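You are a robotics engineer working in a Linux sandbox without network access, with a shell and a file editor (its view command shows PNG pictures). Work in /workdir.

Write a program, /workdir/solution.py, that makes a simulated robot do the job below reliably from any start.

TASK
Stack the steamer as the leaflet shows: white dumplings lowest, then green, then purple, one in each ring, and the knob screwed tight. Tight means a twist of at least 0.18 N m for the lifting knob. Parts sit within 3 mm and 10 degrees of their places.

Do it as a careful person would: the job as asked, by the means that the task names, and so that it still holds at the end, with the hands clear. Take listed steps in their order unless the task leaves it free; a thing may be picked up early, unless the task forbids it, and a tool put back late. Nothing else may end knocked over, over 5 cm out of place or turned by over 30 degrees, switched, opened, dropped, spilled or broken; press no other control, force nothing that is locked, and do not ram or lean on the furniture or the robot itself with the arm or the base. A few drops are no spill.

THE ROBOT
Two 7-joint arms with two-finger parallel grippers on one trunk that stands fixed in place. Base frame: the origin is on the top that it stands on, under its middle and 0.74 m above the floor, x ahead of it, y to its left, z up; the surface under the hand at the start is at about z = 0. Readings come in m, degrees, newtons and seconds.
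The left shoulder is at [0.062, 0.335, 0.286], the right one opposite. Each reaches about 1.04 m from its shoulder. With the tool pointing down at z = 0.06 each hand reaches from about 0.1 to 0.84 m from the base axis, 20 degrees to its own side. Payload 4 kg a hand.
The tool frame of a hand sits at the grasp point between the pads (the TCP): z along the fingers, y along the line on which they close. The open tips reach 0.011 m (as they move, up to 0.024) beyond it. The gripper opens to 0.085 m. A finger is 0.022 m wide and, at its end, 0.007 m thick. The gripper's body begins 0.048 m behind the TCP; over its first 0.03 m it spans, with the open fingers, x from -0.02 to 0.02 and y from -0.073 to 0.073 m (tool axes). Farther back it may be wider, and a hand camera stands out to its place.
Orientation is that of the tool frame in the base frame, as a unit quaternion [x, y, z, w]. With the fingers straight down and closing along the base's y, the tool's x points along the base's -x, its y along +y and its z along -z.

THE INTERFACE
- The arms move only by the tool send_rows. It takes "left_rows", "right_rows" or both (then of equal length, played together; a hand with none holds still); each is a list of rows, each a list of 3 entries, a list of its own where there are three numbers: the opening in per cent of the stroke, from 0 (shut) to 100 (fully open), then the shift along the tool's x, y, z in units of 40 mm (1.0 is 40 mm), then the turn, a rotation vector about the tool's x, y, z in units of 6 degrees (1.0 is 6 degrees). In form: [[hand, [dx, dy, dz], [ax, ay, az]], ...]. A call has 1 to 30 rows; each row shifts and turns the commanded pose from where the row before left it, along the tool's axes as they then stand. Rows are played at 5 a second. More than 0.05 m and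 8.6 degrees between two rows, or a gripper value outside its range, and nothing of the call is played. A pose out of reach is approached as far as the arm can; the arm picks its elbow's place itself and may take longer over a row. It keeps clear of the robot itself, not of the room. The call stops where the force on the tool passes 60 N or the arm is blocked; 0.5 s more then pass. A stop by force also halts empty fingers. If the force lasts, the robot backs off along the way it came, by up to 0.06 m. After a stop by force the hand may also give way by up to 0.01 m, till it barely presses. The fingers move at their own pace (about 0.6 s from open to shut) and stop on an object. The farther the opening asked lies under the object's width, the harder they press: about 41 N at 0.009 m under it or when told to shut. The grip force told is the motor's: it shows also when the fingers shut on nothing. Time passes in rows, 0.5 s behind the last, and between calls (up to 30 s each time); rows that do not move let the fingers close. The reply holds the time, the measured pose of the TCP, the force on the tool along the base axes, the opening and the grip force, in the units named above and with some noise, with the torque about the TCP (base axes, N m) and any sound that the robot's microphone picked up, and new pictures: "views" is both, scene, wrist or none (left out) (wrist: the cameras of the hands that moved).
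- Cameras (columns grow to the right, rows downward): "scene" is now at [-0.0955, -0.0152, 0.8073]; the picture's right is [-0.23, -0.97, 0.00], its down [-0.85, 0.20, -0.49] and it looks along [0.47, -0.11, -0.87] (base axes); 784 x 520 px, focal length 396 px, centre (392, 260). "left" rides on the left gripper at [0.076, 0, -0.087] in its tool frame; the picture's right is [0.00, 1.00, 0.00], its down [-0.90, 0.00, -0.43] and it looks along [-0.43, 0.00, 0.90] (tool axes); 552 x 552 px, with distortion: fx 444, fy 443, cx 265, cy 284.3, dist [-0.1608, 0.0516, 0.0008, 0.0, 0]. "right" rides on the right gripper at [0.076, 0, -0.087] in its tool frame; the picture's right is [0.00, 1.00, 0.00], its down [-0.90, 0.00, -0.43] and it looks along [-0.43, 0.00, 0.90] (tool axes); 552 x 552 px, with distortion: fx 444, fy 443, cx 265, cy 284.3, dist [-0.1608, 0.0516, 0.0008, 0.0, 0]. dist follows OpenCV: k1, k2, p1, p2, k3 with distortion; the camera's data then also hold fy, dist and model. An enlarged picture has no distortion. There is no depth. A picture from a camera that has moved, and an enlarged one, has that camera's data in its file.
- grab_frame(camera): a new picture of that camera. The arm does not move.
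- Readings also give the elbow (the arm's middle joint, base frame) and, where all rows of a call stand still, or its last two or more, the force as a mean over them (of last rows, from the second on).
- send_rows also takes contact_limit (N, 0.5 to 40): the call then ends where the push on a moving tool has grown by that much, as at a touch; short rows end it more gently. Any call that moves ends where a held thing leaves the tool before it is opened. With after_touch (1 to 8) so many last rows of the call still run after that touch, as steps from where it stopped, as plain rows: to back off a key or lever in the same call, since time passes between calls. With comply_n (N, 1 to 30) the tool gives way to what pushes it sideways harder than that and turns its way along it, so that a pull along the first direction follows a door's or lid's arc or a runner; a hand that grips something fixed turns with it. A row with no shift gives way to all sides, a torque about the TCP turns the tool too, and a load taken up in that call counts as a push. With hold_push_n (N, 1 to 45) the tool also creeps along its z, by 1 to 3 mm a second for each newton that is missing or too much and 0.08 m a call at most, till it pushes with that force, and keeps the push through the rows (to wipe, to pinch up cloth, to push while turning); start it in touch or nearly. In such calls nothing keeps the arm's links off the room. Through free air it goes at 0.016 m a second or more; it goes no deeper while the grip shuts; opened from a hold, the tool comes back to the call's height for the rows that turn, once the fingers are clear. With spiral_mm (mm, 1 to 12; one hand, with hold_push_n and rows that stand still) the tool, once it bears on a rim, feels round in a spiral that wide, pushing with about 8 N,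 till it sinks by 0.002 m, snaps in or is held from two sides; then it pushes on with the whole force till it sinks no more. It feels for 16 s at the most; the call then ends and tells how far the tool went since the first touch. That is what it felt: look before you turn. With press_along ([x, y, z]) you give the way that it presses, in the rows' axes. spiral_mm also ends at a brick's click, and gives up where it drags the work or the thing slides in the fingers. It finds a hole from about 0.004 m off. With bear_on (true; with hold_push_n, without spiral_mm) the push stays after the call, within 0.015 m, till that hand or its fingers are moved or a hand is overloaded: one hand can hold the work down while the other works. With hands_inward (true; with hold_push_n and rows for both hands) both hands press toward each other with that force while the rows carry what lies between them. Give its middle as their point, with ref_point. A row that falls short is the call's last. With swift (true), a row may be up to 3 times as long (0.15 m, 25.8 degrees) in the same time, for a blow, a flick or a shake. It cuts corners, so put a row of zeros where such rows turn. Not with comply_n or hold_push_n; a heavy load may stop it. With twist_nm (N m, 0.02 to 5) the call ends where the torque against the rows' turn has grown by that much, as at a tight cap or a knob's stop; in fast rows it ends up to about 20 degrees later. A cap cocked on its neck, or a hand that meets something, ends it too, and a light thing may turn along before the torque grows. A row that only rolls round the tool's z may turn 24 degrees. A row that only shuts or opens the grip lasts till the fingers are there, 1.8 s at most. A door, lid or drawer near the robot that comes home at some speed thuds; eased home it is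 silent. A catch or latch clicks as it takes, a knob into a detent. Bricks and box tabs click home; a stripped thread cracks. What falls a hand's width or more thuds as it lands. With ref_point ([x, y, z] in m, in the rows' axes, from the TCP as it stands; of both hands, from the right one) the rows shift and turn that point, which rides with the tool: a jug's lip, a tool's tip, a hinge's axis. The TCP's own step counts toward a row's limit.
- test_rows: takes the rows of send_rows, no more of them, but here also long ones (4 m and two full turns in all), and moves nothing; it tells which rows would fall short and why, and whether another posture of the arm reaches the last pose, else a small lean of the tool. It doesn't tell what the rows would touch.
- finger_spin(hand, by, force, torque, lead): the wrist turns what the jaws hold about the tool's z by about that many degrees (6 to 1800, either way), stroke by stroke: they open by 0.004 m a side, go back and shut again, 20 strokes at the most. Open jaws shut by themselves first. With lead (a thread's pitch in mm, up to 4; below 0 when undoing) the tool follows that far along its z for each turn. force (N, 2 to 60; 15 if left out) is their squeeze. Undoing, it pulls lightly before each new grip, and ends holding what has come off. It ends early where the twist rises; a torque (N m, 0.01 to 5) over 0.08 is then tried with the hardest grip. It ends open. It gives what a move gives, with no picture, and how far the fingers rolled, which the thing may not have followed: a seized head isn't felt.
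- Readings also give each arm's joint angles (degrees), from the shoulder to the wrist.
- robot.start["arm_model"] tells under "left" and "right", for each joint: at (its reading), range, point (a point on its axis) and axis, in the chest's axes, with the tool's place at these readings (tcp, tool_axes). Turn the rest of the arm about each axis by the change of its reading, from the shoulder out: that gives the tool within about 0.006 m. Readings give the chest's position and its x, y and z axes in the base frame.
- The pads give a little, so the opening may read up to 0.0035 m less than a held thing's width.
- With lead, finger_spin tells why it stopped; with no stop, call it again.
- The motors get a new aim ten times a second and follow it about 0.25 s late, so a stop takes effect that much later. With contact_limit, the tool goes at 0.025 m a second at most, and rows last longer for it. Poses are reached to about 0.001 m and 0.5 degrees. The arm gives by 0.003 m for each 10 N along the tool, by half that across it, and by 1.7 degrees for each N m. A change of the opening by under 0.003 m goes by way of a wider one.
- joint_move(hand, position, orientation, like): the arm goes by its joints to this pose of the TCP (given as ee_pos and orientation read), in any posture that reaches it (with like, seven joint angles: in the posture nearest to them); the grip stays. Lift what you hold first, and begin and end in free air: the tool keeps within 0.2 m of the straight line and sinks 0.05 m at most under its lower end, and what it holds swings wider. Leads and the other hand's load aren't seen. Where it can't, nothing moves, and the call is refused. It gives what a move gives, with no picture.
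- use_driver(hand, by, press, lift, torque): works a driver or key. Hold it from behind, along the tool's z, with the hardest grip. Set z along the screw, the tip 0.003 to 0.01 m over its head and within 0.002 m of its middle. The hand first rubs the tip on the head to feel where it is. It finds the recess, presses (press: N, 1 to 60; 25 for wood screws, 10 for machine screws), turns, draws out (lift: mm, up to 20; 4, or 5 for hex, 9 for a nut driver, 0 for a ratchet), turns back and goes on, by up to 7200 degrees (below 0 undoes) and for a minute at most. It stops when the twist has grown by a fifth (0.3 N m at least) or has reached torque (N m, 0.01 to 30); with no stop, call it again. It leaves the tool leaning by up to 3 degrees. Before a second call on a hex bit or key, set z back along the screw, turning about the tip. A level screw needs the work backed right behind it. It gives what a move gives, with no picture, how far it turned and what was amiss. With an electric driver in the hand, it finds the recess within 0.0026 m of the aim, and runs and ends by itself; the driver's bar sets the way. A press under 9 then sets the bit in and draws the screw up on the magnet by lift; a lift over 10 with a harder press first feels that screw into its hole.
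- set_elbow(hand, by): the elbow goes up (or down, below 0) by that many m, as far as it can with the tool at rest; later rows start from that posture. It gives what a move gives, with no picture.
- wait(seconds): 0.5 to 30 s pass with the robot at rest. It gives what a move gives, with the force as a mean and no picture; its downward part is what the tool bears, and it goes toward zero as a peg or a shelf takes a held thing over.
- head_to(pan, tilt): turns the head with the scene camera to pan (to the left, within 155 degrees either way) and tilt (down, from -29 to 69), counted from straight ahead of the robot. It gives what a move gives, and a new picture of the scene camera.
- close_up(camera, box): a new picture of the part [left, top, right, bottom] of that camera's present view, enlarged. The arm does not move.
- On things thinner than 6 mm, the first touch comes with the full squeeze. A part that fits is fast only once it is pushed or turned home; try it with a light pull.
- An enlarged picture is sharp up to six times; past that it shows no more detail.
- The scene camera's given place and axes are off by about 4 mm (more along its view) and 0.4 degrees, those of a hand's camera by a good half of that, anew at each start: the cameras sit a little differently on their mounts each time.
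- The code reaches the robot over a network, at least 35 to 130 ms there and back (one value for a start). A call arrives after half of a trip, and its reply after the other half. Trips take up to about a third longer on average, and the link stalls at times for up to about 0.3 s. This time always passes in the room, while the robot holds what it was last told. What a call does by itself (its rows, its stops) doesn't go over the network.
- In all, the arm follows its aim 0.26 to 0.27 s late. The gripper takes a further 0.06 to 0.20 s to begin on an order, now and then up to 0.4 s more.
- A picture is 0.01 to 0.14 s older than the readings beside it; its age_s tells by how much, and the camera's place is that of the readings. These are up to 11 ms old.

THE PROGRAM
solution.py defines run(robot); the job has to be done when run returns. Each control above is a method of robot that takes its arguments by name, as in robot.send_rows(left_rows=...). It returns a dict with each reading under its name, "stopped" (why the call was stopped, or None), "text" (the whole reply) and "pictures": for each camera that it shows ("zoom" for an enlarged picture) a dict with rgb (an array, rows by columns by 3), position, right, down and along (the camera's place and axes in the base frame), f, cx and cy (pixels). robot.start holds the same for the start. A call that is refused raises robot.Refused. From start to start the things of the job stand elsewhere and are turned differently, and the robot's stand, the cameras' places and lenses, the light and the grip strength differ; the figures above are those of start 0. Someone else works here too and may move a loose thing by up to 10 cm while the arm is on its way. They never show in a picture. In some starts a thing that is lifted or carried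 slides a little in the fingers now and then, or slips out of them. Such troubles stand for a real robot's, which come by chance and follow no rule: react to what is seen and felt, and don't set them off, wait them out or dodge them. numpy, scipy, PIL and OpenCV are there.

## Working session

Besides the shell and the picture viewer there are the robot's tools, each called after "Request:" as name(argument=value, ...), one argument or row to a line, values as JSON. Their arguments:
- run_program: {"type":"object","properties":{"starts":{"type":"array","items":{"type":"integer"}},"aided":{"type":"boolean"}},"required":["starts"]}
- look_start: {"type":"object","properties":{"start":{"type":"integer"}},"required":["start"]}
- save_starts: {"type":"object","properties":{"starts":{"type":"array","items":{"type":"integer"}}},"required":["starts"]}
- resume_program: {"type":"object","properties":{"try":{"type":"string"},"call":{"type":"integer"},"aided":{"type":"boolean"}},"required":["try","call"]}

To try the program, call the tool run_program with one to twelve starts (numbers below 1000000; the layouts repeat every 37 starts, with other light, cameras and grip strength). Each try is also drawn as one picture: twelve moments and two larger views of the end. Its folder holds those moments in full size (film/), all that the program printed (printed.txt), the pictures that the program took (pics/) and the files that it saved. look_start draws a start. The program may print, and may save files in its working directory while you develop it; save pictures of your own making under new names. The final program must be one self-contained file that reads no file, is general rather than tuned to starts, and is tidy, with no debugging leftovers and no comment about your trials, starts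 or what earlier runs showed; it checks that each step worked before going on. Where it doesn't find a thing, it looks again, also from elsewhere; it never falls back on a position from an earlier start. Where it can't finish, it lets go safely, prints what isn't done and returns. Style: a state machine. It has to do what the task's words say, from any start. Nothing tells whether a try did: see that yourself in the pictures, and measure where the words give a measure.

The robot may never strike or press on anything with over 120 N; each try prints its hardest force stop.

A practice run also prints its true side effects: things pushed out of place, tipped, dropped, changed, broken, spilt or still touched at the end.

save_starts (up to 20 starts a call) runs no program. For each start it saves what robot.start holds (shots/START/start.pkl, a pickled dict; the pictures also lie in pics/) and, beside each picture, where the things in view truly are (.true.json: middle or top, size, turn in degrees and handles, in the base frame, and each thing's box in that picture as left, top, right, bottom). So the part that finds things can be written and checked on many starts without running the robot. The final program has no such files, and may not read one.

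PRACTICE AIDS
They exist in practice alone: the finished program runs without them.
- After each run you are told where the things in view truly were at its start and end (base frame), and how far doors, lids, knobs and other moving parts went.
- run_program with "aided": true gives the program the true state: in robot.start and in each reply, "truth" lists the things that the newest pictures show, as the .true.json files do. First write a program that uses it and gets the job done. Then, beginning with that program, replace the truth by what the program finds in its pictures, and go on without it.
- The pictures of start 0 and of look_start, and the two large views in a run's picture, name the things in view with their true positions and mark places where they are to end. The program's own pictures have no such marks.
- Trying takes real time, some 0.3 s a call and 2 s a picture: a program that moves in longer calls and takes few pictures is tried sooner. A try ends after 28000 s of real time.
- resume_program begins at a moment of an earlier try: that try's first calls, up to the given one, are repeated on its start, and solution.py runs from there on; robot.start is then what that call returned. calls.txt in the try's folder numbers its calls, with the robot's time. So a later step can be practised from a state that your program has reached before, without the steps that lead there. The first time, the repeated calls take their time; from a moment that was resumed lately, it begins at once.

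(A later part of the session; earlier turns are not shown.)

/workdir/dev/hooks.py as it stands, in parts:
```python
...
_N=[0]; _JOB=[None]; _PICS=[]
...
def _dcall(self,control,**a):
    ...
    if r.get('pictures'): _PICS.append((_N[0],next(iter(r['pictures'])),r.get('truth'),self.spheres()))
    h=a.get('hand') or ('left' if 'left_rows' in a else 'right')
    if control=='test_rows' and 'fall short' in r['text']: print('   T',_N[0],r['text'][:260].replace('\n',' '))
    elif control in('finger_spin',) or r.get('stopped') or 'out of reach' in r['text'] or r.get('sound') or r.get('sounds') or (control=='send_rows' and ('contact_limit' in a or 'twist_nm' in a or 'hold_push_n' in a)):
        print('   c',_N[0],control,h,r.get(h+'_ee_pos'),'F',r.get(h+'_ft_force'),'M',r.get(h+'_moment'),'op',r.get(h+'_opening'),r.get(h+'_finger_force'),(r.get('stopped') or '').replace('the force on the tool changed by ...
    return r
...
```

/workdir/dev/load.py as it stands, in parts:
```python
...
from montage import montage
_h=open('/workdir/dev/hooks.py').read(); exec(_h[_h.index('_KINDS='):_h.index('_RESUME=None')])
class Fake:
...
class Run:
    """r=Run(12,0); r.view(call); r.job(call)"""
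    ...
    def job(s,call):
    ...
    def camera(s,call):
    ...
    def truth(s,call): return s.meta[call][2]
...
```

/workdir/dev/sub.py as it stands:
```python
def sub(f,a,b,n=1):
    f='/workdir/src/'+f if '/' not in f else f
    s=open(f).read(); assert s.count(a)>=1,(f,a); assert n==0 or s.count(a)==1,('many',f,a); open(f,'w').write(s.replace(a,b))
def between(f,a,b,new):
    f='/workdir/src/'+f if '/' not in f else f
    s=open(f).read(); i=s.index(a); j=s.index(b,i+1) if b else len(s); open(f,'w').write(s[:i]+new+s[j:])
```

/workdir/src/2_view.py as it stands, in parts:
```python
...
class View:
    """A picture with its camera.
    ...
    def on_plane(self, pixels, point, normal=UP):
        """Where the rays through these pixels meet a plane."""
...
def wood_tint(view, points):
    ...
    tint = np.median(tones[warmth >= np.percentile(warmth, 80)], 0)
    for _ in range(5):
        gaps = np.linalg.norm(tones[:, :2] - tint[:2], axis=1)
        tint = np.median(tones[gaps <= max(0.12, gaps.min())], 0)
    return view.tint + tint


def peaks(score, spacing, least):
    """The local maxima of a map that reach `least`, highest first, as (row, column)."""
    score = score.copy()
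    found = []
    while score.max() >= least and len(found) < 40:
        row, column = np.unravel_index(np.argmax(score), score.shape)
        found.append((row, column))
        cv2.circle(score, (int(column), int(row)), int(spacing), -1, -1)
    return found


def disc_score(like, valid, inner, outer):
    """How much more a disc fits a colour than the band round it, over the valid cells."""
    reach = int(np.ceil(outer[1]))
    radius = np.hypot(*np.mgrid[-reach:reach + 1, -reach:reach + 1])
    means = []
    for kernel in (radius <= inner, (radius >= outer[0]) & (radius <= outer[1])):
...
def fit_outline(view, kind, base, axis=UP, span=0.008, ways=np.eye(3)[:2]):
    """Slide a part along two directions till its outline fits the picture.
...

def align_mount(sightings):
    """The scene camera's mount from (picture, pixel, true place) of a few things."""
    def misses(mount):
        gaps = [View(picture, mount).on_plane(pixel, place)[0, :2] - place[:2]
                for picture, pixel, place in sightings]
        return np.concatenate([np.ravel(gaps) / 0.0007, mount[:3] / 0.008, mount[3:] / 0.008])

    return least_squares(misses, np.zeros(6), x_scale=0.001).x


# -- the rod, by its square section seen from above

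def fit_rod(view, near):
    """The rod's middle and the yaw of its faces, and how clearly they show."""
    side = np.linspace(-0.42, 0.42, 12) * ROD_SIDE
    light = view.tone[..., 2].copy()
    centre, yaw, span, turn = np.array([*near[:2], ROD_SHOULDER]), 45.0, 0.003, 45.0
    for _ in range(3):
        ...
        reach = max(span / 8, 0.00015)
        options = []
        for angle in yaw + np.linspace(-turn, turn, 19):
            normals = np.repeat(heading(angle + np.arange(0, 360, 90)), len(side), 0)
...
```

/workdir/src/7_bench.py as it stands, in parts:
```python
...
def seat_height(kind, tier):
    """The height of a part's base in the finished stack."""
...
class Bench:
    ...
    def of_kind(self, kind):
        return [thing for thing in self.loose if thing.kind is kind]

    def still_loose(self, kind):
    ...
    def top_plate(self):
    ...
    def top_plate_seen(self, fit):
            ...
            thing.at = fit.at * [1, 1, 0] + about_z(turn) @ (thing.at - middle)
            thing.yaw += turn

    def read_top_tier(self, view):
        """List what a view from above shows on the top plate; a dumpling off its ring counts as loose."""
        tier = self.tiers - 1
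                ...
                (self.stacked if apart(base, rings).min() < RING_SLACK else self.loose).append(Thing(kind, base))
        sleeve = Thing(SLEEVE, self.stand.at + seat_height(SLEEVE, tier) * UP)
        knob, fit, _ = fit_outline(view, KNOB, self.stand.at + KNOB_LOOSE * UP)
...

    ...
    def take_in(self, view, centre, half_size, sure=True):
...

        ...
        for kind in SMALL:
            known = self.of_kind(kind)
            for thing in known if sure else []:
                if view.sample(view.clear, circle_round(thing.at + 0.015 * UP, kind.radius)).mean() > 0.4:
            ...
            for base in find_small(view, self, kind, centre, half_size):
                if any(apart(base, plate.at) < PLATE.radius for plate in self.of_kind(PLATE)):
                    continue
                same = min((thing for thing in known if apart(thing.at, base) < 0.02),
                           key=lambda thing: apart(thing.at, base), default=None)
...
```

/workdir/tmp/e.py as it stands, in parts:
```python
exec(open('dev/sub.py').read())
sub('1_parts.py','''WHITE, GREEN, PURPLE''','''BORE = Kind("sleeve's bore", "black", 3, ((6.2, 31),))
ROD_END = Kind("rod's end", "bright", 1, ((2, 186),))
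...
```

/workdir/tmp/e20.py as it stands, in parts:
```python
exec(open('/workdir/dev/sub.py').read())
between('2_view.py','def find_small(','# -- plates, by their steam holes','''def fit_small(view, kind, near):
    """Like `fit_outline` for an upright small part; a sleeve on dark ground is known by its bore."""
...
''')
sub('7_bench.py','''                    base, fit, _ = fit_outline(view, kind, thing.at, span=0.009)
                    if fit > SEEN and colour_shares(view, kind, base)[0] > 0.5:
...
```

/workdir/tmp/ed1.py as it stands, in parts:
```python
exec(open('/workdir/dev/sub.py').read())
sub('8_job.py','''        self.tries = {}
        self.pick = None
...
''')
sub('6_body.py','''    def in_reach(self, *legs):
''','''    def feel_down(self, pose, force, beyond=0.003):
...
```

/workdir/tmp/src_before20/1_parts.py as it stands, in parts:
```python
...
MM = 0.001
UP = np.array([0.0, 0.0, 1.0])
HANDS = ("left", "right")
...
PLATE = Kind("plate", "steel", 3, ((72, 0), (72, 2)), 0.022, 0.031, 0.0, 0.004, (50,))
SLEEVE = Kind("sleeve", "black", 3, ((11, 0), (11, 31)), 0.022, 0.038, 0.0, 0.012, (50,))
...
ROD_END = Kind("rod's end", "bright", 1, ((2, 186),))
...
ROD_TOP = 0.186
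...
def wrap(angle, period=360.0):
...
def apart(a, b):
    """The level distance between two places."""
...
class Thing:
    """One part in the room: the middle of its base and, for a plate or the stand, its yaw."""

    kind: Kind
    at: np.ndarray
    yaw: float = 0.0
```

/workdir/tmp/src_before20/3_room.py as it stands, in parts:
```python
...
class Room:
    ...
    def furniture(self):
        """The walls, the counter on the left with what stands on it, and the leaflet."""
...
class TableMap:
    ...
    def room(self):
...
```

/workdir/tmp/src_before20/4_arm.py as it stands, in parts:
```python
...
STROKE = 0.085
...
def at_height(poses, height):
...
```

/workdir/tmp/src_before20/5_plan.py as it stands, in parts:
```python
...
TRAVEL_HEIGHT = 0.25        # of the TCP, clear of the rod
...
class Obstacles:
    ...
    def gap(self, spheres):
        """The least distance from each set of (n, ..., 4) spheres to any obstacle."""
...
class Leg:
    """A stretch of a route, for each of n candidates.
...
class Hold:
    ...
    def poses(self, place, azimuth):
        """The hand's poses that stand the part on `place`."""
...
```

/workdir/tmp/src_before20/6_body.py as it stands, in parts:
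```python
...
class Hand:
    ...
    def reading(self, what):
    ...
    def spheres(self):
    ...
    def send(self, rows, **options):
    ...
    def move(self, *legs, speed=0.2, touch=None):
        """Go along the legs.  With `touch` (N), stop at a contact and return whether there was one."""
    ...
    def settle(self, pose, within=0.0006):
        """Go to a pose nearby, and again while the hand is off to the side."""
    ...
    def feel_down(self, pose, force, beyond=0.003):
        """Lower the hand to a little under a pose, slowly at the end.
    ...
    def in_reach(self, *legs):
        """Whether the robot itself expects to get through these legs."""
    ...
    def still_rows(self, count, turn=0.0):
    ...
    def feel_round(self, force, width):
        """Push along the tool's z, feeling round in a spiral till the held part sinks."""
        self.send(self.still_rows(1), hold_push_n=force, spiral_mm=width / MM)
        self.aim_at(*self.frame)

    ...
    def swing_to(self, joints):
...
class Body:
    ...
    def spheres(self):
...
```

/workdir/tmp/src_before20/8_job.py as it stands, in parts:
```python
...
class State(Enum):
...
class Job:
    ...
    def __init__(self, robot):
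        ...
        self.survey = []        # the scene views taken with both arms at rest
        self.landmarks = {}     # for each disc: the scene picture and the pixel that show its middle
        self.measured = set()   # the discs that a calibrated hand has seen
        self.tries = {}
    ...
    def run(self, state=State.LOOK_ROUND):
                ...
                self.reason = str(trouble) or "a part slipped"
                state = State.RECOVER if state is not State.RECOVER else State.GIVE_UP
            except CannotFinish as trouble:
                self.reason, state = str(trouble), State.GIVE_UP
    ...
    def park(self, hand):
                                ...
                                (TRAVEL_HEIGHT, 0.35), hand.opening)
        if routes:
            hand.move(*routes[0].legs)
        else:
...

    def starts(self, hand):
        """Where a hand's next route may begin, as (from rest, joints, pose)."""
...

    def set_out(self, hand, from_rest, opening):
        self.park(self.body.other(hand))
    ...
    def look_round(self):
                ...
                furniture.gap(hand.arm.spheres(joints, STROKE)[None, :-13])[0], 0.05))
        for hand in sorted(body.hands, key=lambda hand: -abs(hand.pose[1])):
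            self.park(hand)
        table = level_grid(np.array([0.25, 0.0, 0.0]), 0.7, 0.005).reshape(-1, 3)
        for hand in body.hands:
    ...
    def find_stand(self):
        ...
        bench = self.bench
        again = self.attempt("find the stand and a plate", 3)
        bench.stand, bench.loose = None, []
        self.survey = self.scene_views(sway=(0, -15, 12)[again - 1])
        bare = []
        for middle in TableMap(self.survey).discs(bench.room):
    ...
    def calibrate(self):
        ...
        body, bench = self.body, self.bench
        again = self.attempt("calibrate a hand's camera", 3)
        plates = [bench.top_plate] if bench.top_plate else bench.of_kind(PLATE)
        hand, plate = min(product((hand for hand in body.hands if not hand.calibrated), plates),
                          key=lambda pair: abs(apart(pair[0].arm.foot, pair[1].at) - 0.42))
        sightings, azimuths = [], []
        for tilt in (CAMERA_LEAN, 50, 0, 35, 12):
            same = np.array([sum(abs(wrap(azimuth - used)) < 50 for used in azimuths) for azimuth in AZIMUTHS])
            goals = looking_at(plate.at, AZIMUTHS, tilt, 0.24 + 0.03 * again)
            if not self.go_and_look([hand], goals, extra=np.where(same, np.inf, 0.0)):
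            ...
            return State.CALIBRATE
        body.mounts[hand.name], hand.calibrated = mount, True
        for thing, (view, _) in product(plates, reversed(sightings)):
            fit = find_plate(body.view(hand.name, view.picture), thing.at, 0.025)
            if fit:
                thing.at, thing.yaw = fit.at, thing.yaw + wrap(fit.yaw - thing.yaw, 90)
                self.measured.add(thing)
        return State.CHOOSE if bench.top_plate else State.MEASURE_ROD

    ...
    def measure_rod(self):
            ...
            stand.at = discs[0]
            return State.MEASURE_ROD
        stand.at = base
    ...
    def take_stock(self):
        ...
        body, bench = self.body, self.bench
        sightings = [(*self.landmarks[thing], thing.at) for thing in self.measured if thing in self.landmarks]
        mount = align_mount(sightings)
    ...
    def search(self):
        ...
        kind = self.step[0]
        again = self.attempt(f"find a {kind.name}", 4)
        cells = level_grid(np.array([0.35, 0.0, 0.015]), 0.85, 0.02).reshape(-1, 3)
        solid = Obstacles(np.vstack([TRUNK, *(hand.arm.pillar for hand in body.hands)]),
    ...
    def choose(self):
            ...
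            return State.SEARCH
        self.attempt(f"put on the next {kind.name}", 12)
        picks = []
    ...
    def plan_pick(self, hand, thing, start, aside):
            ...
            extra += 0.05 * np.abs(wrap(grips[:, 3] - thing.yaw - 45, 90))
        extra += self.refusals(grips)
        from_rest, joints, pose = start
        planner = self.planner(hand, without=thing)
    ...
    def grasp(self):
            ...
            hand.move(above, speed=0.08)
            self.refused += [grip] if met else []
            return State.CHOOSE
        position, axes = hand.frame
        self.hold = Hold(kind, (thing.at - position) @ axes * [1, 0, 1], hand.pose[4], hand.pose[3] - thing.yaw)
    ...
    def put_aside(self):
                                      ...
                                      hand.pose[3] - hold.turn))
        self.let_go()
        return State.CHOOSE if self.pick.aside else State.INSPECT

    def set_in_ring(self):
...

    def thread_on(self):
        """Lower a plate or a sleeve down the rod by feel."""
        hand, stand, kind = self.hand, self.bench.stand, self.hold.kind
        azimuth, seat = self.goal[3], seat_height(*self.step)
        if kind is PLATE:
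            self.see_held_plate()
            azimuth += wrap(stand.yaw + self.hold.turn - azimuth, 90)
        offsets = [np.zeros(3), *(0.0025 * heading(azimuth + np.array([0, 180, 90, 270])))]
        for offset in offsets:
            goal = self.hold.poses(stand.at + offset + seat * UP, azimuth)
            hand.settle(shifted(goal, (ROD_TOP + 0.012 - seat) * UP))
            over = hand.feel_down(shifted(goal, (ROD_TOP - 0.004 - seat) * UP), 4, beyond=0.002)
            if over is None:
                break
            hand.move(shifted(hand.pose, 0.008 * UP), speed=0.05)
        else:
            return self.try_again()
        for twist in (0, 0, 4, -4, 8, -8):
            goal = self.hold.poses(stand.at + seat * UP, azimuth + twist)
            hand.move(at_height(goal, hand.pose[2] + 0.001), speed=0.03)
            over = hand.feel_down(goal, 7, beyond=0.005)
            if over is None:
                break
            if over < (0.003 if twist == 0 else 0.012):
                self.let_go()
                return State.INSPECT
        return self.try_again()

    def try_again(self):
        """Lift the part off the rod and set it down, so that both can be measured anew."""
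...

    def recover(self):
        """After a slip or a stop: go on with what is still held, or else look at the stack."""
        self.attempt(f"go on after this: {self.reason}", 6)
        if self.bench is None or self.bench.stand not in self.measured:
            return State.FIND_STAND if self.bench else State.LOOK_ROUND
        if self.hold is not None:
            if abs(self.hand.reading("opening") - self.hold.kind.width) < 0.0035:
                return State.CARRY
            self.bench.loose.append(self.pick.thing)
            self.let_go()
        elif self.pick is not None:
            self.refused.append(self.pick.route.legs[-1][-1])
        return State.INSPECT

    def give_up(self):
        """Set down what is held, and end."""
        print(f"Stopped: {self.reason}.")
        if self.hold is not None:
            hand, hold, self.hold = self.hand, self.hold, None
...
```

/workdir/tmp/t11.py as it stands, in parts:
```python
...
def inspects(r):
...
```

View /workdir/tmp/m1.png

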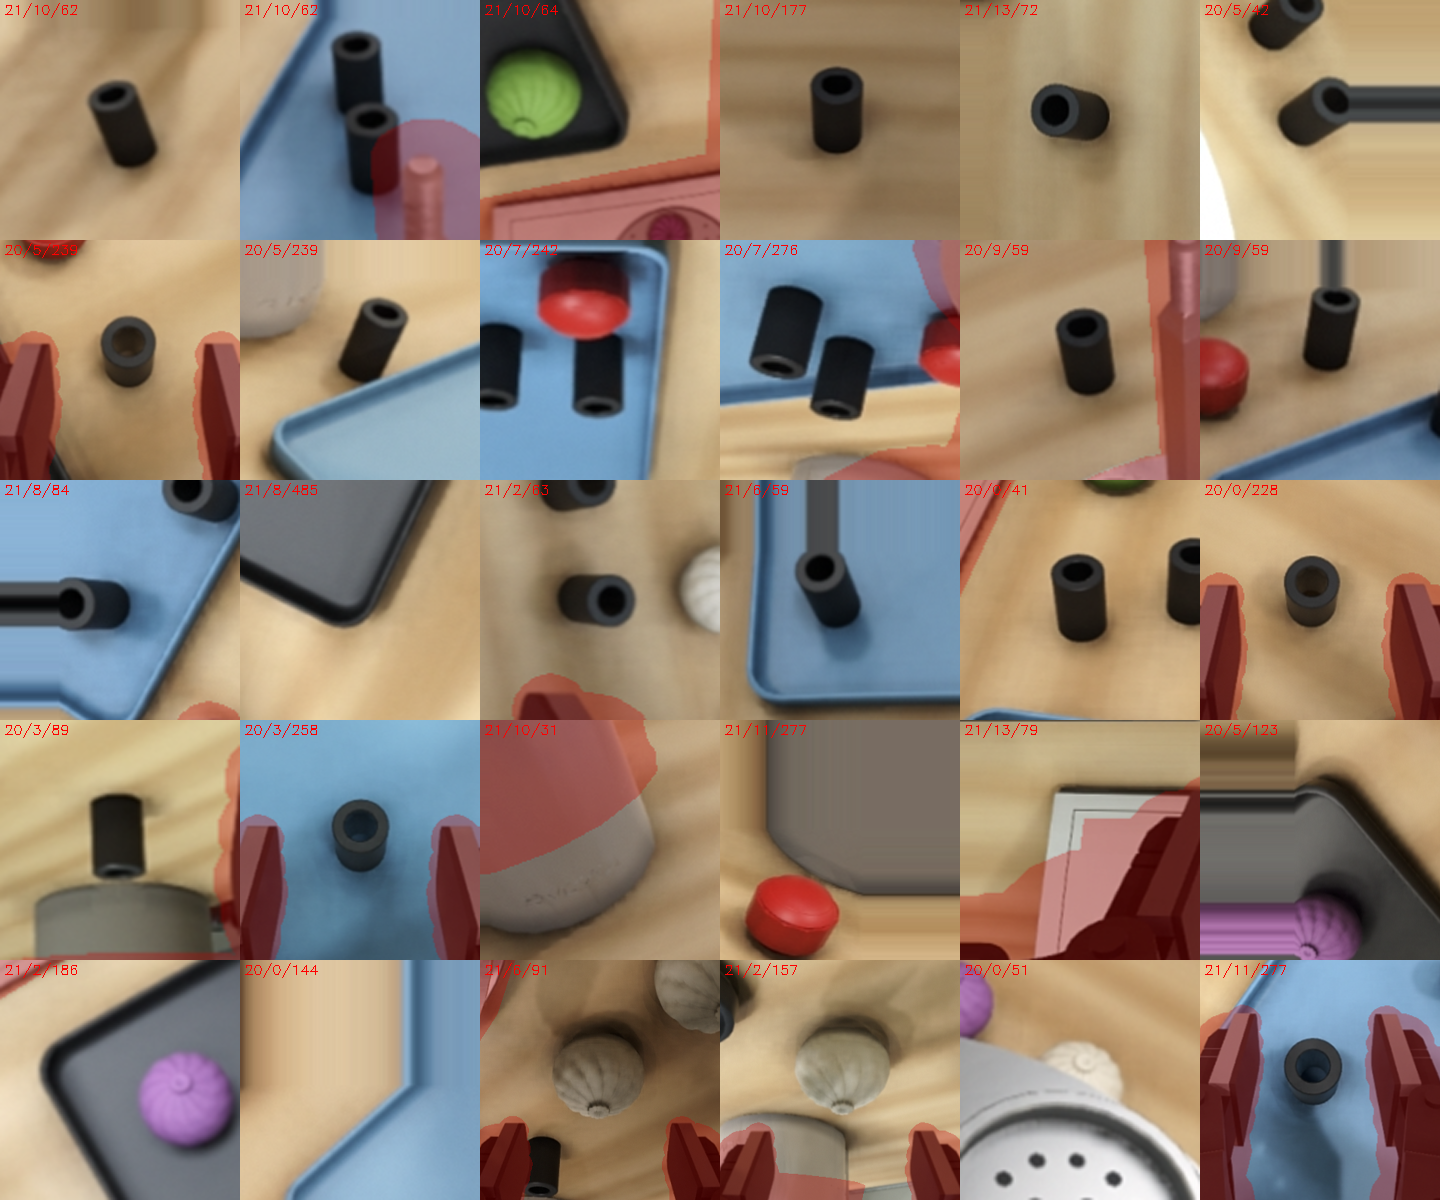

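```bash
cd /workdir; cat > tmp/e21.py <<'EOF'
exec(open('/workdir/dev/sub.py').read())
# things that the fingers keep missing
sub('1_parts.py','''    """One part in the room: the middle of its base and, for a plate or the stand, its yaw."""

    kind: Kind
    at: np.ndarray
    yaw: float = 0.0
''','''    """One part in the room: the middle of its base and, for a plate or the stand, its yaw."""

    kind: Kind
    at: np.ndarray
    yaw: float = 0.0
    misses: int = 0         # how often the fingers have failed to grip it
''')
sub('7_bench.py','''        return [thing for thing in self.loose if thing.kind is kind]
''','''        """The loose parts of a kind, without those that the fingers keep missing."""
        return [thing for thing in self.loose if thing.kind is kind and thing.misses < 3]
''')
sub('7_bench.py','''            known = self.of_kind(kind)
''','''            known = [thing for thing in self.loose if thing.kind is kind]
''')
sub('7_bench.py','''                if any(apart(base, plate.at) < PLATE.radius for plate in self.of_kind(PLATE)):
                    continue
''','''                if (any(apart(base, plate.at) < PLATE.radius for plate in self.of_kind(PLATE))
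                        or Obstacles(view.robot).gap(np.append(base, 0.0)[None])[0] < 0.005):
                    continue
''')
sub('8_job.py','''        extra += self.refusals(grips)
''','''        extra += self.refusals(grips) + 3 * thing.misses
''')
sub('8_job.py','''            self.refused += [grip] if met else []
''','''            self.refused += [grip] if met else []
            thing.misses += 1
''')
sub('8_job.py','''        again = self.attempt(f"find a {kind.name}", 4)
''','''        again = self.attempt(f"find a {kind.name}", 5)
        if again == 4:
            bench.loose = [thing for thing in bench.loose if thing.kind is not kind]
''')
sub('8_job.py','self.attempt(f"put on the next {kind.name}", 12)','self.attempt(f"put on the next {kind.name}", 16)')
# the stand stays coaxial with the top plate
sub('7_bench.py','''            thing.yaw += turn

''','''            thing.yaw += turn
        self.stand.at = plate.at * [1, 1, 0]

''')
sub('7_bench.py','''        sleeve = Thing(SLEEVE, self.stand.at''','''        rod, fit, _ = fit_outline(view, ROD_END, self.stand.at, span=0.003)
        if fit > 0.7 and apart(rod, self.stand.at) < 0.002:
            self.stand.at = rod
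        sleeve = Thing(SLEEVE, self.stand.at''')
sub('8_job.py','''        plates = [bench.top_plate] if bench.top_plate else bench.of_kind(PLATE)
        hand, plate = min(product((hand for hand in body.hands if not hand.calibrated), plates),
                          key=lambda pair: abs(apart(pair[0].arm.foot, pair[1].at) - 0.42))
''','''        plates = [Thing(PLATE, bench.top_plate.at)] if bench.top_plate else bench.of_kind(PLATE)
        hands = [hand for hand in body.hands if not (hand.calibrated and bench.top_plate)]
        hand, plate = min(product(hands, plates), key=lambda pair: abs(apart(pair[0].arm.foot, pair[1].at) - 0.42))
''')
sub('8_job.py','''        body.mounts[hand.name], hand.calibrated = mount, True
''','''        body.mounts[hand.name], hand.calibrated = mount, True
        if bench.top_plate:
            return State.INSPECT
''')
sub('8_job.py','return State.CHOOSE if bench.top_plate else State.MEASURE_ROD','return State.MEASURE_ROD')
sub('8_job.py','''self.attempt("calibrate a hand's camera", 3)''','''self.attempt("calibrate a hand's camera", 5)''')
sub('8_job.py','0.24 + 0.03 * again)','0.24 + 0.03 * (again % 3))')
# scene camera alignment
between('2_view.py','def align_mount(','# -- the rod, by','''def align_mount(sightings):
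    """The scene camera's mount from (picture, pixel, true place) of a few things.

    One of them may have been moved since its picture, so each is also left out in turn.
    """
    def misses(mount, trusted):
        gaps = [View(picture, mount).on_plane(pixel, place)[0, :2] - place[:2]
                for picture, pixel, place in trusted]
        left_out = [4.0 * (len(sightings) - len(trusted))]
        return np.concatenate([np.ravel(gaps) / 0.0007, mount[:3] / 0.008, mount[3:] / 0.008, left_out])

    fits = [least_squares(misses, np.zeros(6), x_scale=0.001, args=(sightings[:k] + sightings[k + 1:],))
            for k in range(len(sightings) + 1)]
    return min(fits, key=lambda fit: fit.cost).x


''')
between('8_job.py','        sightings = [(*self.landmarks[thing]','        self.landmarks = {}\n        bench.room','''        body.mounts["scene"] = align_mount([(*mark, thing.at) for thing, mark in self.landmarks.items()
                                            if thing in self.measured])
        for thing, (picture, pixel) in self.landmarks.items():
            if thing not in self.measured:
                thing.at = body.view("scene", picture).on_plane(pixel, thing.at)[0]
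''')
sub('8_job.py','''        again = self.attempt("find the stand and a plate", 3)
        bench.stand, bench.loose = None, []
        self.survey = self.scene_views(sway=(0, -15, 12)[again - 1])
''','''        again = self.attempt("find the stand and a plate", 5)
        self.park_both()
        bench.stand, bench.loose, self.landmarks, self.measured = None, [], {}, set()
        self.survey = self.scene_views(sway=(0, -15, 12, -7, 6)[again - 1])
''')
sub('8_job.py','''        for hand in sorted(body.hands, key=lambda hand: -abs(hand.pose[1])):
            self.park(hand)
''','''        self.park_both()
''')
# moving an empty hand
between('8_job.py','        if routes:\n            hand.move(*routes[0].legs)','    def starts(','''        if routes and hand.in_reach(*routes[0].legs):
            hand.move(*routes[0].legs)
        else:
            ways = [at_height(hand.pose, max(hand.pose[2], 0.33)) * [1, 1, 1, 1, lean] for lean in (1, 0.5, 0)]
            hand.move(next((way for way in ways if hand.in_reach(way)), ways[-1]))
        if np.degrees(np.abs(hand.joints - hand.rest).max()) > 12:
            hand.swing_to(hand.rest)
        hand.parked = True

    def park_both(self):
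        for hand in sorted(self.body.hands, key=lambda hand: -abs(hand.pose[1])):
            self.park(hand)

''')
between('8_job.py','        options = []\n        for hand in hands:','    def set_out(','''        for _ in range(5):
            options = []
            for hand in hands:
                for from_rest, joints, pose in self.starts(hand):
                    routes = self.planner(hand).routes(
                        joints, pose, goals, (0.0, TRAVEL_HEIGHT, 0.33), STROKE,
                        lambda ends: [Leg(ends[:, None], STROKE, True, sight)], extra=extra + self.refusals(goals))
                    detour = REST_COST * (from_rest and not hand.parked)
                    options += [(route.cost + detour, hand, from_rest, route) for route in routes]
                    if routes and routes[0].cost < GOOD_COST:
                        break
            if not options:
                break
            _, hand, from_rest, route = min(options, key=lambda option: option[0])
            self.set_out(hand, from_rest, STROKE)
            if hand.in_reach(*route.legs[:3]):
                hand.move(*route.legs[:3])
                return hand
            self.refused.append(goals[route.choice])
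        return None

''')
sub('8_job.py','''                state = State.RECOVER if state is not State.RECOVER else State.GIVE_UP
''','''                state = State.RECOVER
''')
between('8_job.py','    def recover(','    def give_up(','''    def recover(self):
        """After a slip or a stop: go on with what is still held, or else start afresh from the stack."""
        again = self.attempt("go on after a slip or a stop", 8)
        if self.bench is None or self.bench.stand not in self.measured:
            return State.FIND_STAND if self.bench else State.LOOK_ROUND
        if self.hold is not None:
            if abs(self.hand.reading("opening") - self.hold.kind.width) < 0.0035:
                self.refused.append(self.goal)
                return State.CARRY
            self.bench.loose.append(self.pick.thing)
            self.let_go()
        elif self.pick is not None:
            self.refused.append(self.pick.route.legs[-1][-1])
        if again > 1:
            self.park_both()
        return State.INSPECT

''')
sub('8_job.py','''        self.let_go()
        return State.CHOOSE if self.pick.aside else State.INSPECT
''','''        self.let_go()
        return State.INSPECT
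''')
between('8_job.py','    def thread_on(','    def try_again(','''    def thread_on(self):
        """Lower a plate or a sleeve down the rod by feel, going on from wherever the rod guides it."""
        hand, stand = self.hand, self.bench.stand
        azimuth, seat = self.goal[3], seat_height(*self.step)
        if self.hold.kind is PLATE:
            self.see_held_plate()
            azimuth += wrap(stand.yaw + self.hold.turn - azimuth, 90)
        hold, axis = self.hold, stand.at
        hand.settle(hold.poses(axis + (ROD_TOP + 0.012) * UP, azimuth))
        if hand.feel_down(hold.poses(axis + (ROD_TOP - 0.004) * UP, azimuth), 4, beyond=0.002) is not None:
            height = hand.pose[2]
            hand.feel_round(5, 0.005)
            if hand.pose[2] > height - 0.004:
                return self.try_again()
            axis = hold.place(hand.pose) * [1, 1, 0]
        for number, twist in enumerate((0, 0, 0, 0, 4, -4, 8, -8)):
            goal = hold.poses(axis + seat * UP, azimuth + twist)
            hand.move(at_height(goal, hand.pose[2] + 0.001), speed=0.03)
            over = hand.feel_down(goal, 7, beyond=0.005)
            if over is None:
                break
            if over < (0.012 if number else 0.003):
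                self.let_go()
                return State.INSPECT
            axis = hold.place(hand.pose) * [1, 1, 0]
        return self.try_again()

''')
sub('6_body.py','''        """Push along the tool's z, feeling round in a spiral till the held part sinks."""
        self.send(self.still_rows(1), hold_push_n=force, spiral_mm=width / MM)
''','''        """Push down, feeling round in a spiral till the held part sinks."""
        self.send(self.still_rows(1), hold_push_n=force, spiral_mm=width / MM,
                  press_along=(-UP @ self.aim_axes).tolist())
''')
sub('/workdir/dev/hooks.py','''    h=a.get('hand') or''','''    h=a.get('hand') or''')
sub('/workdir/dev/hooks.py','''    if control=='test_rows' and''','''    if control in('send_rows','joint_move') and _JOB[0] and _JOB[0].bench:
        hd=self.hands[HANDS.index(h)]; gp=[float(Obstacles(boxes=[b]).gap(hd.spheres()[None])[0]) for b in _JOB[0].bench.room.furniture()]
        if min(gp[:5])<0.012 or min(gp)<0.002: print('   gap',_N[0],h,np.round(gp,3))
    if 'leant' in r['text']: print('   LEANT',_N[0],[(k,v) for k,v in r.items() if 'leant' in k])
    if control=='test_rows' and''')
sub('/workdir/dev/hooks.py',"if not k.startswith(('left','right','chest','head','clock','text','pictures','stopped','truth'))}","if not k.startswith(('left','right','chest','head','clock','text','pictures','stopped','truth','stops so','hardest press'))}")
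EOF
python tmp/e21.py; grep -n "self.goal" src/8_job.py
cat > tmp/t16.py <<'EOF'
exec(open('tmp/t11.py').read().split("if __name__")[0])
for run,s in eval(sys.argv[1]):
    r=Run(run,s); out=[]; E=[]
    for pick,nxt in inspects(r):
        if nxt not in r.files or nxt not in r.states: continue
        j=r.job(nxt); b=j.bench; T=[t for t in r.truth(nxt) if 'stand' in t['name']]
        if not T or not b.top_plate: continue
        v=r.view(nxt); p=b.top_plate.at*[1,1,0]
        rod,fit,_=fit_outline(v,ROD_END,p,span=0.003); t=np.array([*T[0]['centre'][:2],0])
        out.append('%s%.2f:%.1f/%.1f'%(r.camera(nxt)[0],fit,1000*apart(p,t),1000*apart(rod,t)))
    print(run,s,*out)
EOF
python tmp/t16.py "[(21,8),(21,2),(21,4),(21,6),(20,0),(20,3),(21,10),(21,11),(21,13),(20,5),(20,7),(20,9),(20,12)]"
```

```text
63:        self.goal = None        # the pose that stands the held part in its place
515:                self.goal = hand.pose
521:        self.goal = route.legs[3][-1]
523:            self.refused.append(self.goal)
545:        hand.feel_down(self.goal, 3, beyond=0.006)
561:        ring = min(bench.free_rings(), key=lambda ring: apart(ring, hold.place(self.goal)))
562:        goal = hold.poses(ring + SETTLING * heading(self.goal[3]), self.goal[3])
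584:        azimuth, seat = self.goal[3], seat_height(*self.step)
618:        goal = self.hold.poses(self.bench.stand.at + KNOB_LOOSE * UP, self.goal[3])
708:                self.refused.append(self.goal)
21 8 l0.99:0.5/0.3 l0.99:0.6/0.3 l0.99:0.7/0.4 l0.99:1.0/0.4 r0.99:1.1/1.1 l0.99:0.8/0.7 l0.99:0.2/0.6 l0.99:0.3/0.2 l0.99:0.5/0.4 l0.98:0.3/0.6 r0.99:0.7/1.1 r0.98:0.8/1.0 r1.00:1.2/1.0 l1.00:0.7/0.6 r1.00:0.5/0.7 l0.99:0.8/0.4 r0.99:0.9/0.8
21 2 l0.98:0.4/0.2 r0.89:0.3/0.6 r0.92:0.5/0.7
21 4 l0.99:1.4/0.7 l0.99:1.1/0.6 l0.99:1.2/0.8 l0.99:1.1/0.6 l0.99:0.8/0.5 l1.00:1.5/0.8 l1.00:1.0/0.7 l1.00:1.1/0.7 l0.99:1.1/0.7 l0.99:0.3/0.4 l0.99:0.5/0.4 r0.99:0.6/0.4 l1.00:0.8/1.0 l1.00:0.2/0.7 r0.98:1.3/0.8 l1.00:0.5/0.3 l1.00:0.7/0.7 r1.00:0.2/0.1 r0.21:0.7/3.9 r0.21:0.9/4.9
21 6 l1.00:0.4/0.5 l1.00:0.5/0.2 r0.99:0.3/0.3 r0.99:0.3/0.3 l1.00:0.4/0.3 r0.99:0.4/0.6 l1.00:1.2/0.5 r0.99:0.4/0.3 r0.97:0.3/0.2 l1.00:0.3/0.1 l1.00:0.8/0.4 r0.98:0.4/0.3 r0.98:0.8/0.3 l1.00:0.9/0.2 l1.00:0.2/0.5 r0.97:0.4/0.5 l1.00:0.9/0.6 r1.00:1.0/0.7
20 0 l0.99:1.1/0.4 r0.98:0.7/0.5 l0.99:1.1/1.2 r0.98:0.4/0.5 r0.98:0.4/0.2 l1.00:0.4/0.6
20 3 l1.00:0.4/0.6 l1.00:0.7/0.2 l1.00:0.4/0.5 r0.98:0.4/0.8 r0.98:0.2/0.2 r0.99:1.0/0.9 l1.00:0.1/0.1
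21 10 l0.99:1.0/0.3 l1.00:0.8/0.8 l1.00:1.3/1.2 l1.00:1.5/1.3 l0.99:0.7/0.8 l0.98:0.7/0.5 l0.98:1.0/0.5 l0.95:0.4/0.6 r0.99:0.5/0.6 r0.99:0.3/0.6 r0.99:0.4/0.6 r0.96:0.4/0.3 r0.99:0.1/0.5 r0.99:0.5/0.5 r0.99:0.4/0.3 r0.99:0.6/0.4 r0.96:0.7/0.5 l0.98:0.8/0.5 r0.16:0.5/5.2 r0.17:0.3/4.7
21 11 l0.99:0.9/0.2 l1.00:0.9/0.3 r0.98:0.3/0.2 r0.99:0.4/0.2 r0.99:0.6/0.2 r0.99:0.5/0.3 l0.99:0.4/0.1 r0.99:0.3/0.3 r0.99:0.9/0.3 r0.98:1.3/0.8 r0.99:0.3/0.2 l1.00:0.4/0.5 l0.98:0.9/0.5 r0.99:0.4/0.5 r1.00:0.1/0.4 r0.99:0.5/0.5 r0.99:0.6/0.3 r1.00:0.9/0.6 r0.96:0.2/0.4 l1.00:0.3/0.4 l1.00:1.0/0.9 l0.14:0.9/4.3 l0.20:0.6/4.9
21 13 l0.99:0.4/0.6 l0.99:0.3/0.1 l0.99:0.2/0.3 r0.99:0.7/0.1 l0.99:0.7/0.1 r1.00:0.6/0.3 r1.00:0.7/0.2 r0.99:0.7/0.2 l0.99:0.5/0.2 l0.99:0.7/0.3 l1.00:0.3/0.0 r0.99:0.2/0.2 r1.00:0.4/0.2 l1.00:0.6/0.3 l1.00:0.9/0.5 l1.00:0.2/0.1 r1.00:1.1/0.5 l1.00:0.2/0.4
20 5 l0.99:0.5/0.2 l0.96:0.7/0.2 l0.98:1.3/0.4 l0.96:1.0/0.3 l0.97:0.7/0.2 l0.96:1.4/0.6
20 7 l1.00:1.1/0.7 l0.99:0.6/0.2 l0.99:0.4/0.3 l1.00:0.2/0.3 l0.99:0.1/0.4 l1.00:0.8/0.6 l1.00:0.7/0.4 l0.99:0.4/0.2 l0.98:1.2/0.8 r0.97:0.4/0.0 r0.99:0.3/0.3 l1.00:0.3/0.5 l1.00:0.3/0.3 l1.00:0.2/0.5 r0.99:0.8/0.4 r1.00:0.5/0.1 l0.99:0.2/0.5 l1.00:0.4/0.3
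20 9 l1.00:0.2/0.7 l1.00:0.8/0.4 l1.00:1.1/0.5 l1.00:1.0/0.6 l1.00:0.2/0.2 r0.97:0.4/0.5 l1.00:0.3/0.2 l1.00:0.2/0.4 l1.00:0.4/0.5 r0.99:1.0/0.5 l1.00:0.4/0.3 l1.00:0.2/0.2 r0.99:0.3/0.2 l1.00:0.5/0.3 l1.00:0.3/0.3 l1.00:0.4/0.2 r0.99:0.8/0.4 r0.99:0.7/0.4 l0.17:0.5/4.5 l0.20:0.3/5.2
20 12 l0.99:0.5/0.2 l0.99:1.1/0.6 l0.99:1.1/0.6 l0.99:0.8/0.4 l0.99:0.5/0.5 l0.99:0.5/0.4 l0.96:0.6/0.7 l0.99:0.9/0.5 l0.94:0.8/0.2 l0.99:0.6/0.3 r0.99:0.7/0.5 r0.99:0.7/0.4 r1.00:0.1/0.3 l0.99:0.1/0.2 r1.00:0.3/0.3 r0.99:0.4/0.3 r0.95:1.2/0.6 r1.00:0.7/0.3 l0.99:0.8/0.4 r0.18:0.4/5.2 r0.19:0.7/4.8
```

```bash
cd /workdir; python - <<'EOF'
exec(open('/workdir/dev/sub.py').read())
sub('7_bench.py','apart(rod, self.stand.at) < 0.002:','apart(rod, self.stand.at) < 0.0025:')
EOF
grep -n "stand \[" runs/021_start11/printed.txt | head -3 | cut -c1-200; grep -n "carry\|pick" runs/021_start11/printed.txt | head -20 | cut -c1-120
cat > tmp/x_thread.py <<'EOF'
_to=Job.thread_on
def _test(self):
    true=np.array(TRUE+[0.0]); let=Job.let_go; Job.let_go=lambda s:None; hold=self.hold; yaw=self.bench.stand.yaw
    for dx,dy,dyaw in OFFS:
        self.bench.stand.at=true+np.array([dx,dy,0])*MM; self.bench.stand.yaw=yaw+dyaw; t=self.body.readings['clock']
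        print('TEST',dx,dy,dyaw)
        r=_to(self); print('RESULT',r,round(self.body.readings['clock']-t),self.hold.place(self.hand.pose),self.hand.reading('opening'))
        self.try_again(); self.pick.aside=False
    Job.let_go=let
    return None
Job.thread_on=_test
EOF
grep -n "truth\|steamer" runs/021_start11/printed.txt | head -3 | cut -c1-200
```

```text
3:    stand [ 0.3645 -0.2224  0.    ] 0.0 {'plate': 3, 'white ': 0, 'green ': 0, 'purple': 0, 'sleeve': 0, 'knob': 0}
7:    stand [ 0.3547 -0.2221  0.    ] 82.2 [('steamer ', [0.355, -0.222, 0.093], -98.0, 0)]
9:    stand [ 0.3547 -0.2221  0.    ] 82.2 {'plate': 3, 'white ': 4, 'green ': 3, 'purple': 2, 'sleeve': 3, 'knob': 1}
12:    pick left plate [0.4662 0.1619 0.004 ] grip [-115.0259   50.    ] cost 4.6 rest  cpu 1.5
20:    pick left plate [ 0.4662 -0.0041  0.004 ] grip [-92.0468  50.    ] cost 3.2   cpu 0.1
26:[  76.7] #51 carry 
57:    pick right white dumpling [ 0.4829 -0.269   0.    ] grip [ 45. -16.] cost 0.8   cpu 0.3
63:[ 164.4] #98 carry 
71:    pick right white dumpling [ 0.4854 -0.5065  0.004 ] grip [120. -16.] cost 1.2   cpu 0.3
77:[ 191.8] #120 carry 
85:    pick right white dumpling [ 0.6229 -0.5113  0.    ] grip [-120.  -16.] cost 1.8   cpu 0.3
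89:    pick right white dumpling [ 0.6145 -0.509   0.    ] grip [-120.  -16.] cost 1.4   cpu 0.2
95:[ 225.7] #146 carry 
103:    pick right white dumpling [ 0.4971 -0.6385  0.    ] grip [-150.    0.] cost 12.5  ASIDE cpu 3.2
109:[ 257.1] #166 carry 
115:    pick left white dumpling [ 0.2706 -0.0021  0.004 ] grip [ 60. -16.] cost 1.8 rest  cpu 1.5
121:[ 292.1] #184 carry 
129:    pick left sleeve [ 0.2118 -0.2348  0.    ] grip [-105.   50.] cost 2.1 rest  cpu 0.3
135:[ 342.9] #210 carry 
152:[ 374.6] #230 carry 
158:    pick left sleeve [ 0.3258 -0.0714  0.004 ] grip [-120.   50.] cost 1.7   cpu 0.2
164:[ 392.9] #245 carry 
181:[ 423.6] #265 carry 
7:    stand [ 0.3547 -0.2221  0.    ] 82.2 [('steamer ', [0.355, -0.222, 0.093], -98.0, 0)]
18:    stand [ 0.3545 -0.2217  0.    ] 82.4 [('steamer ', [0.355, -0.222, 0.093], -98.0, 0)]
540:The steamer is stacked and its knob is tight.
```

```bash
cd /workdir; (echo "TRUE=[0.3546,-0.2219]; OFFS=[(0,0,0),(-1.5,-2.5,0),(2.5,0,0),(0,3.5,0),(5,0,0),(-4,4,0),(0,-7,0)]"; cat tmp/x_thread.py) > tmp/x1.py; python build.py dev runs/021_start11/state_0210.pkl carry tmp/x1.py
```

```text
2412 lines
```

Request:
resume_program(
  try="021_start11",
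  call=210,
  aided=true,
)

```text
start 11: the program ran to its end; ended at 551 s after 111 calls; force stops 0; side effects: ds sleeve1 is still touched; picture: runs/022_start11/film.png
truly, at the start (base frame, m): steamer stand middle [0.355, -0.222, 0.093], turned -98.0 degrees; steaming plate middle [0.466, 0.162, 0.013], turned -70.0 degrees; white dumpling middle [0.483, -0.268, 0.015], turned -8.0 degrees; white dumpling middle [0.497, -0.637, 0.015], turned -22.0 degrees; white dumpling middle [0.482, -0.506, 0.019], turned 133.0 degrees; white dumpling middle [0.615, -0.51, 0.015], turned -19.0 degrees; spacer sleeve middle [0.326, -0.072, 0.02], turned 178.0 degrees; steaming plate middle [0.466, -0.004, 0.013], turned -35.0 degrees; green dumpling middle [0.135, -0.129, 0.015], turned -76.0 degrees; green dumpling middle [0.352, -0.381, 0.019], turned -24.0 degrees; green dumpling middle [0.251, -0.465, 0.019], turned -72.0 degrees; spacer sleeve middle [0.212, -0.236, 0.016], turned 130.0 degrees; steaming plate middle [0.3, 0.162, 0.013], turned -90.0 degrees; purple dumpling middle [0.297, -0.641, 0.015], turned 50.0 degrees; purple dumpling middle [0.461, -0.348, 0.019], turned 22.0 degrees; spacer sleeve middle [0.24, -0.104, 0.016], turned -1.0 degrees
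truly, at the end (base frame, m): steamer stand middle [0.354, -0.219, 0.093], turned -98.0 degrees; steaming plate middle [0.466, 0.162, 0.013], turned -70.0 degrees; white dumpling middle [0.362, -0.176, 0.046], turned 28.0 degrees; white dumpling middle [0.31, -0.214, 0.046], turned -176.0 degrees; white dumpling middle [0.398, -0.226, 0.046], turned 9.0 degrees; white dumpling middle [0.348, -0.266, 0.046], turned 40.0 degrees; spacer sleeve middle [0.326, -0.072, 0.02], turned 178.0 degrees; steaming plate middle [0.354, -0.219, 0.037], turned -98.0 degrees; green dumpling middle [0.135, -0.129, 0.015], turned -76.0 degrees; green dumpling middle [0.201, -0.608, 0.015], turned -1.0 degrees; green dumpling middle [0.352, -0.381, 0.019], turned -24.0 degrees; green dumpling middle [0.251, -0.465, 0.019], turned -72.0 degrees; spacer sleeve middle [0.349, -0.234, 0.227], turned 111.0 degrees; steaming plate middle [0.3, 0.162, 0.013], turned -90.0 degrees; purple dumpling middle [0.297, -0.641, 0.015], turned 50.0 degrees; purple dumpling middle [0.139, -0.394, 0.015], turned 91.0 degrees
                                                                                                                                                                                                                                                                                                                                                                                                                                                                                                                                                                                                                                                                                                                                                                                                                                                                                                                                                                                                                                                                                                                                                                                                                                                                                                                                           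                                                                                                                                                                                                                                                                                                                                                                                                                                                                                                                                                                                                                                                                                                                                                                                                                                                                                                                                                                                                                                                                                                                                                                                                                             
END stacked 5 clock 551.3
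```

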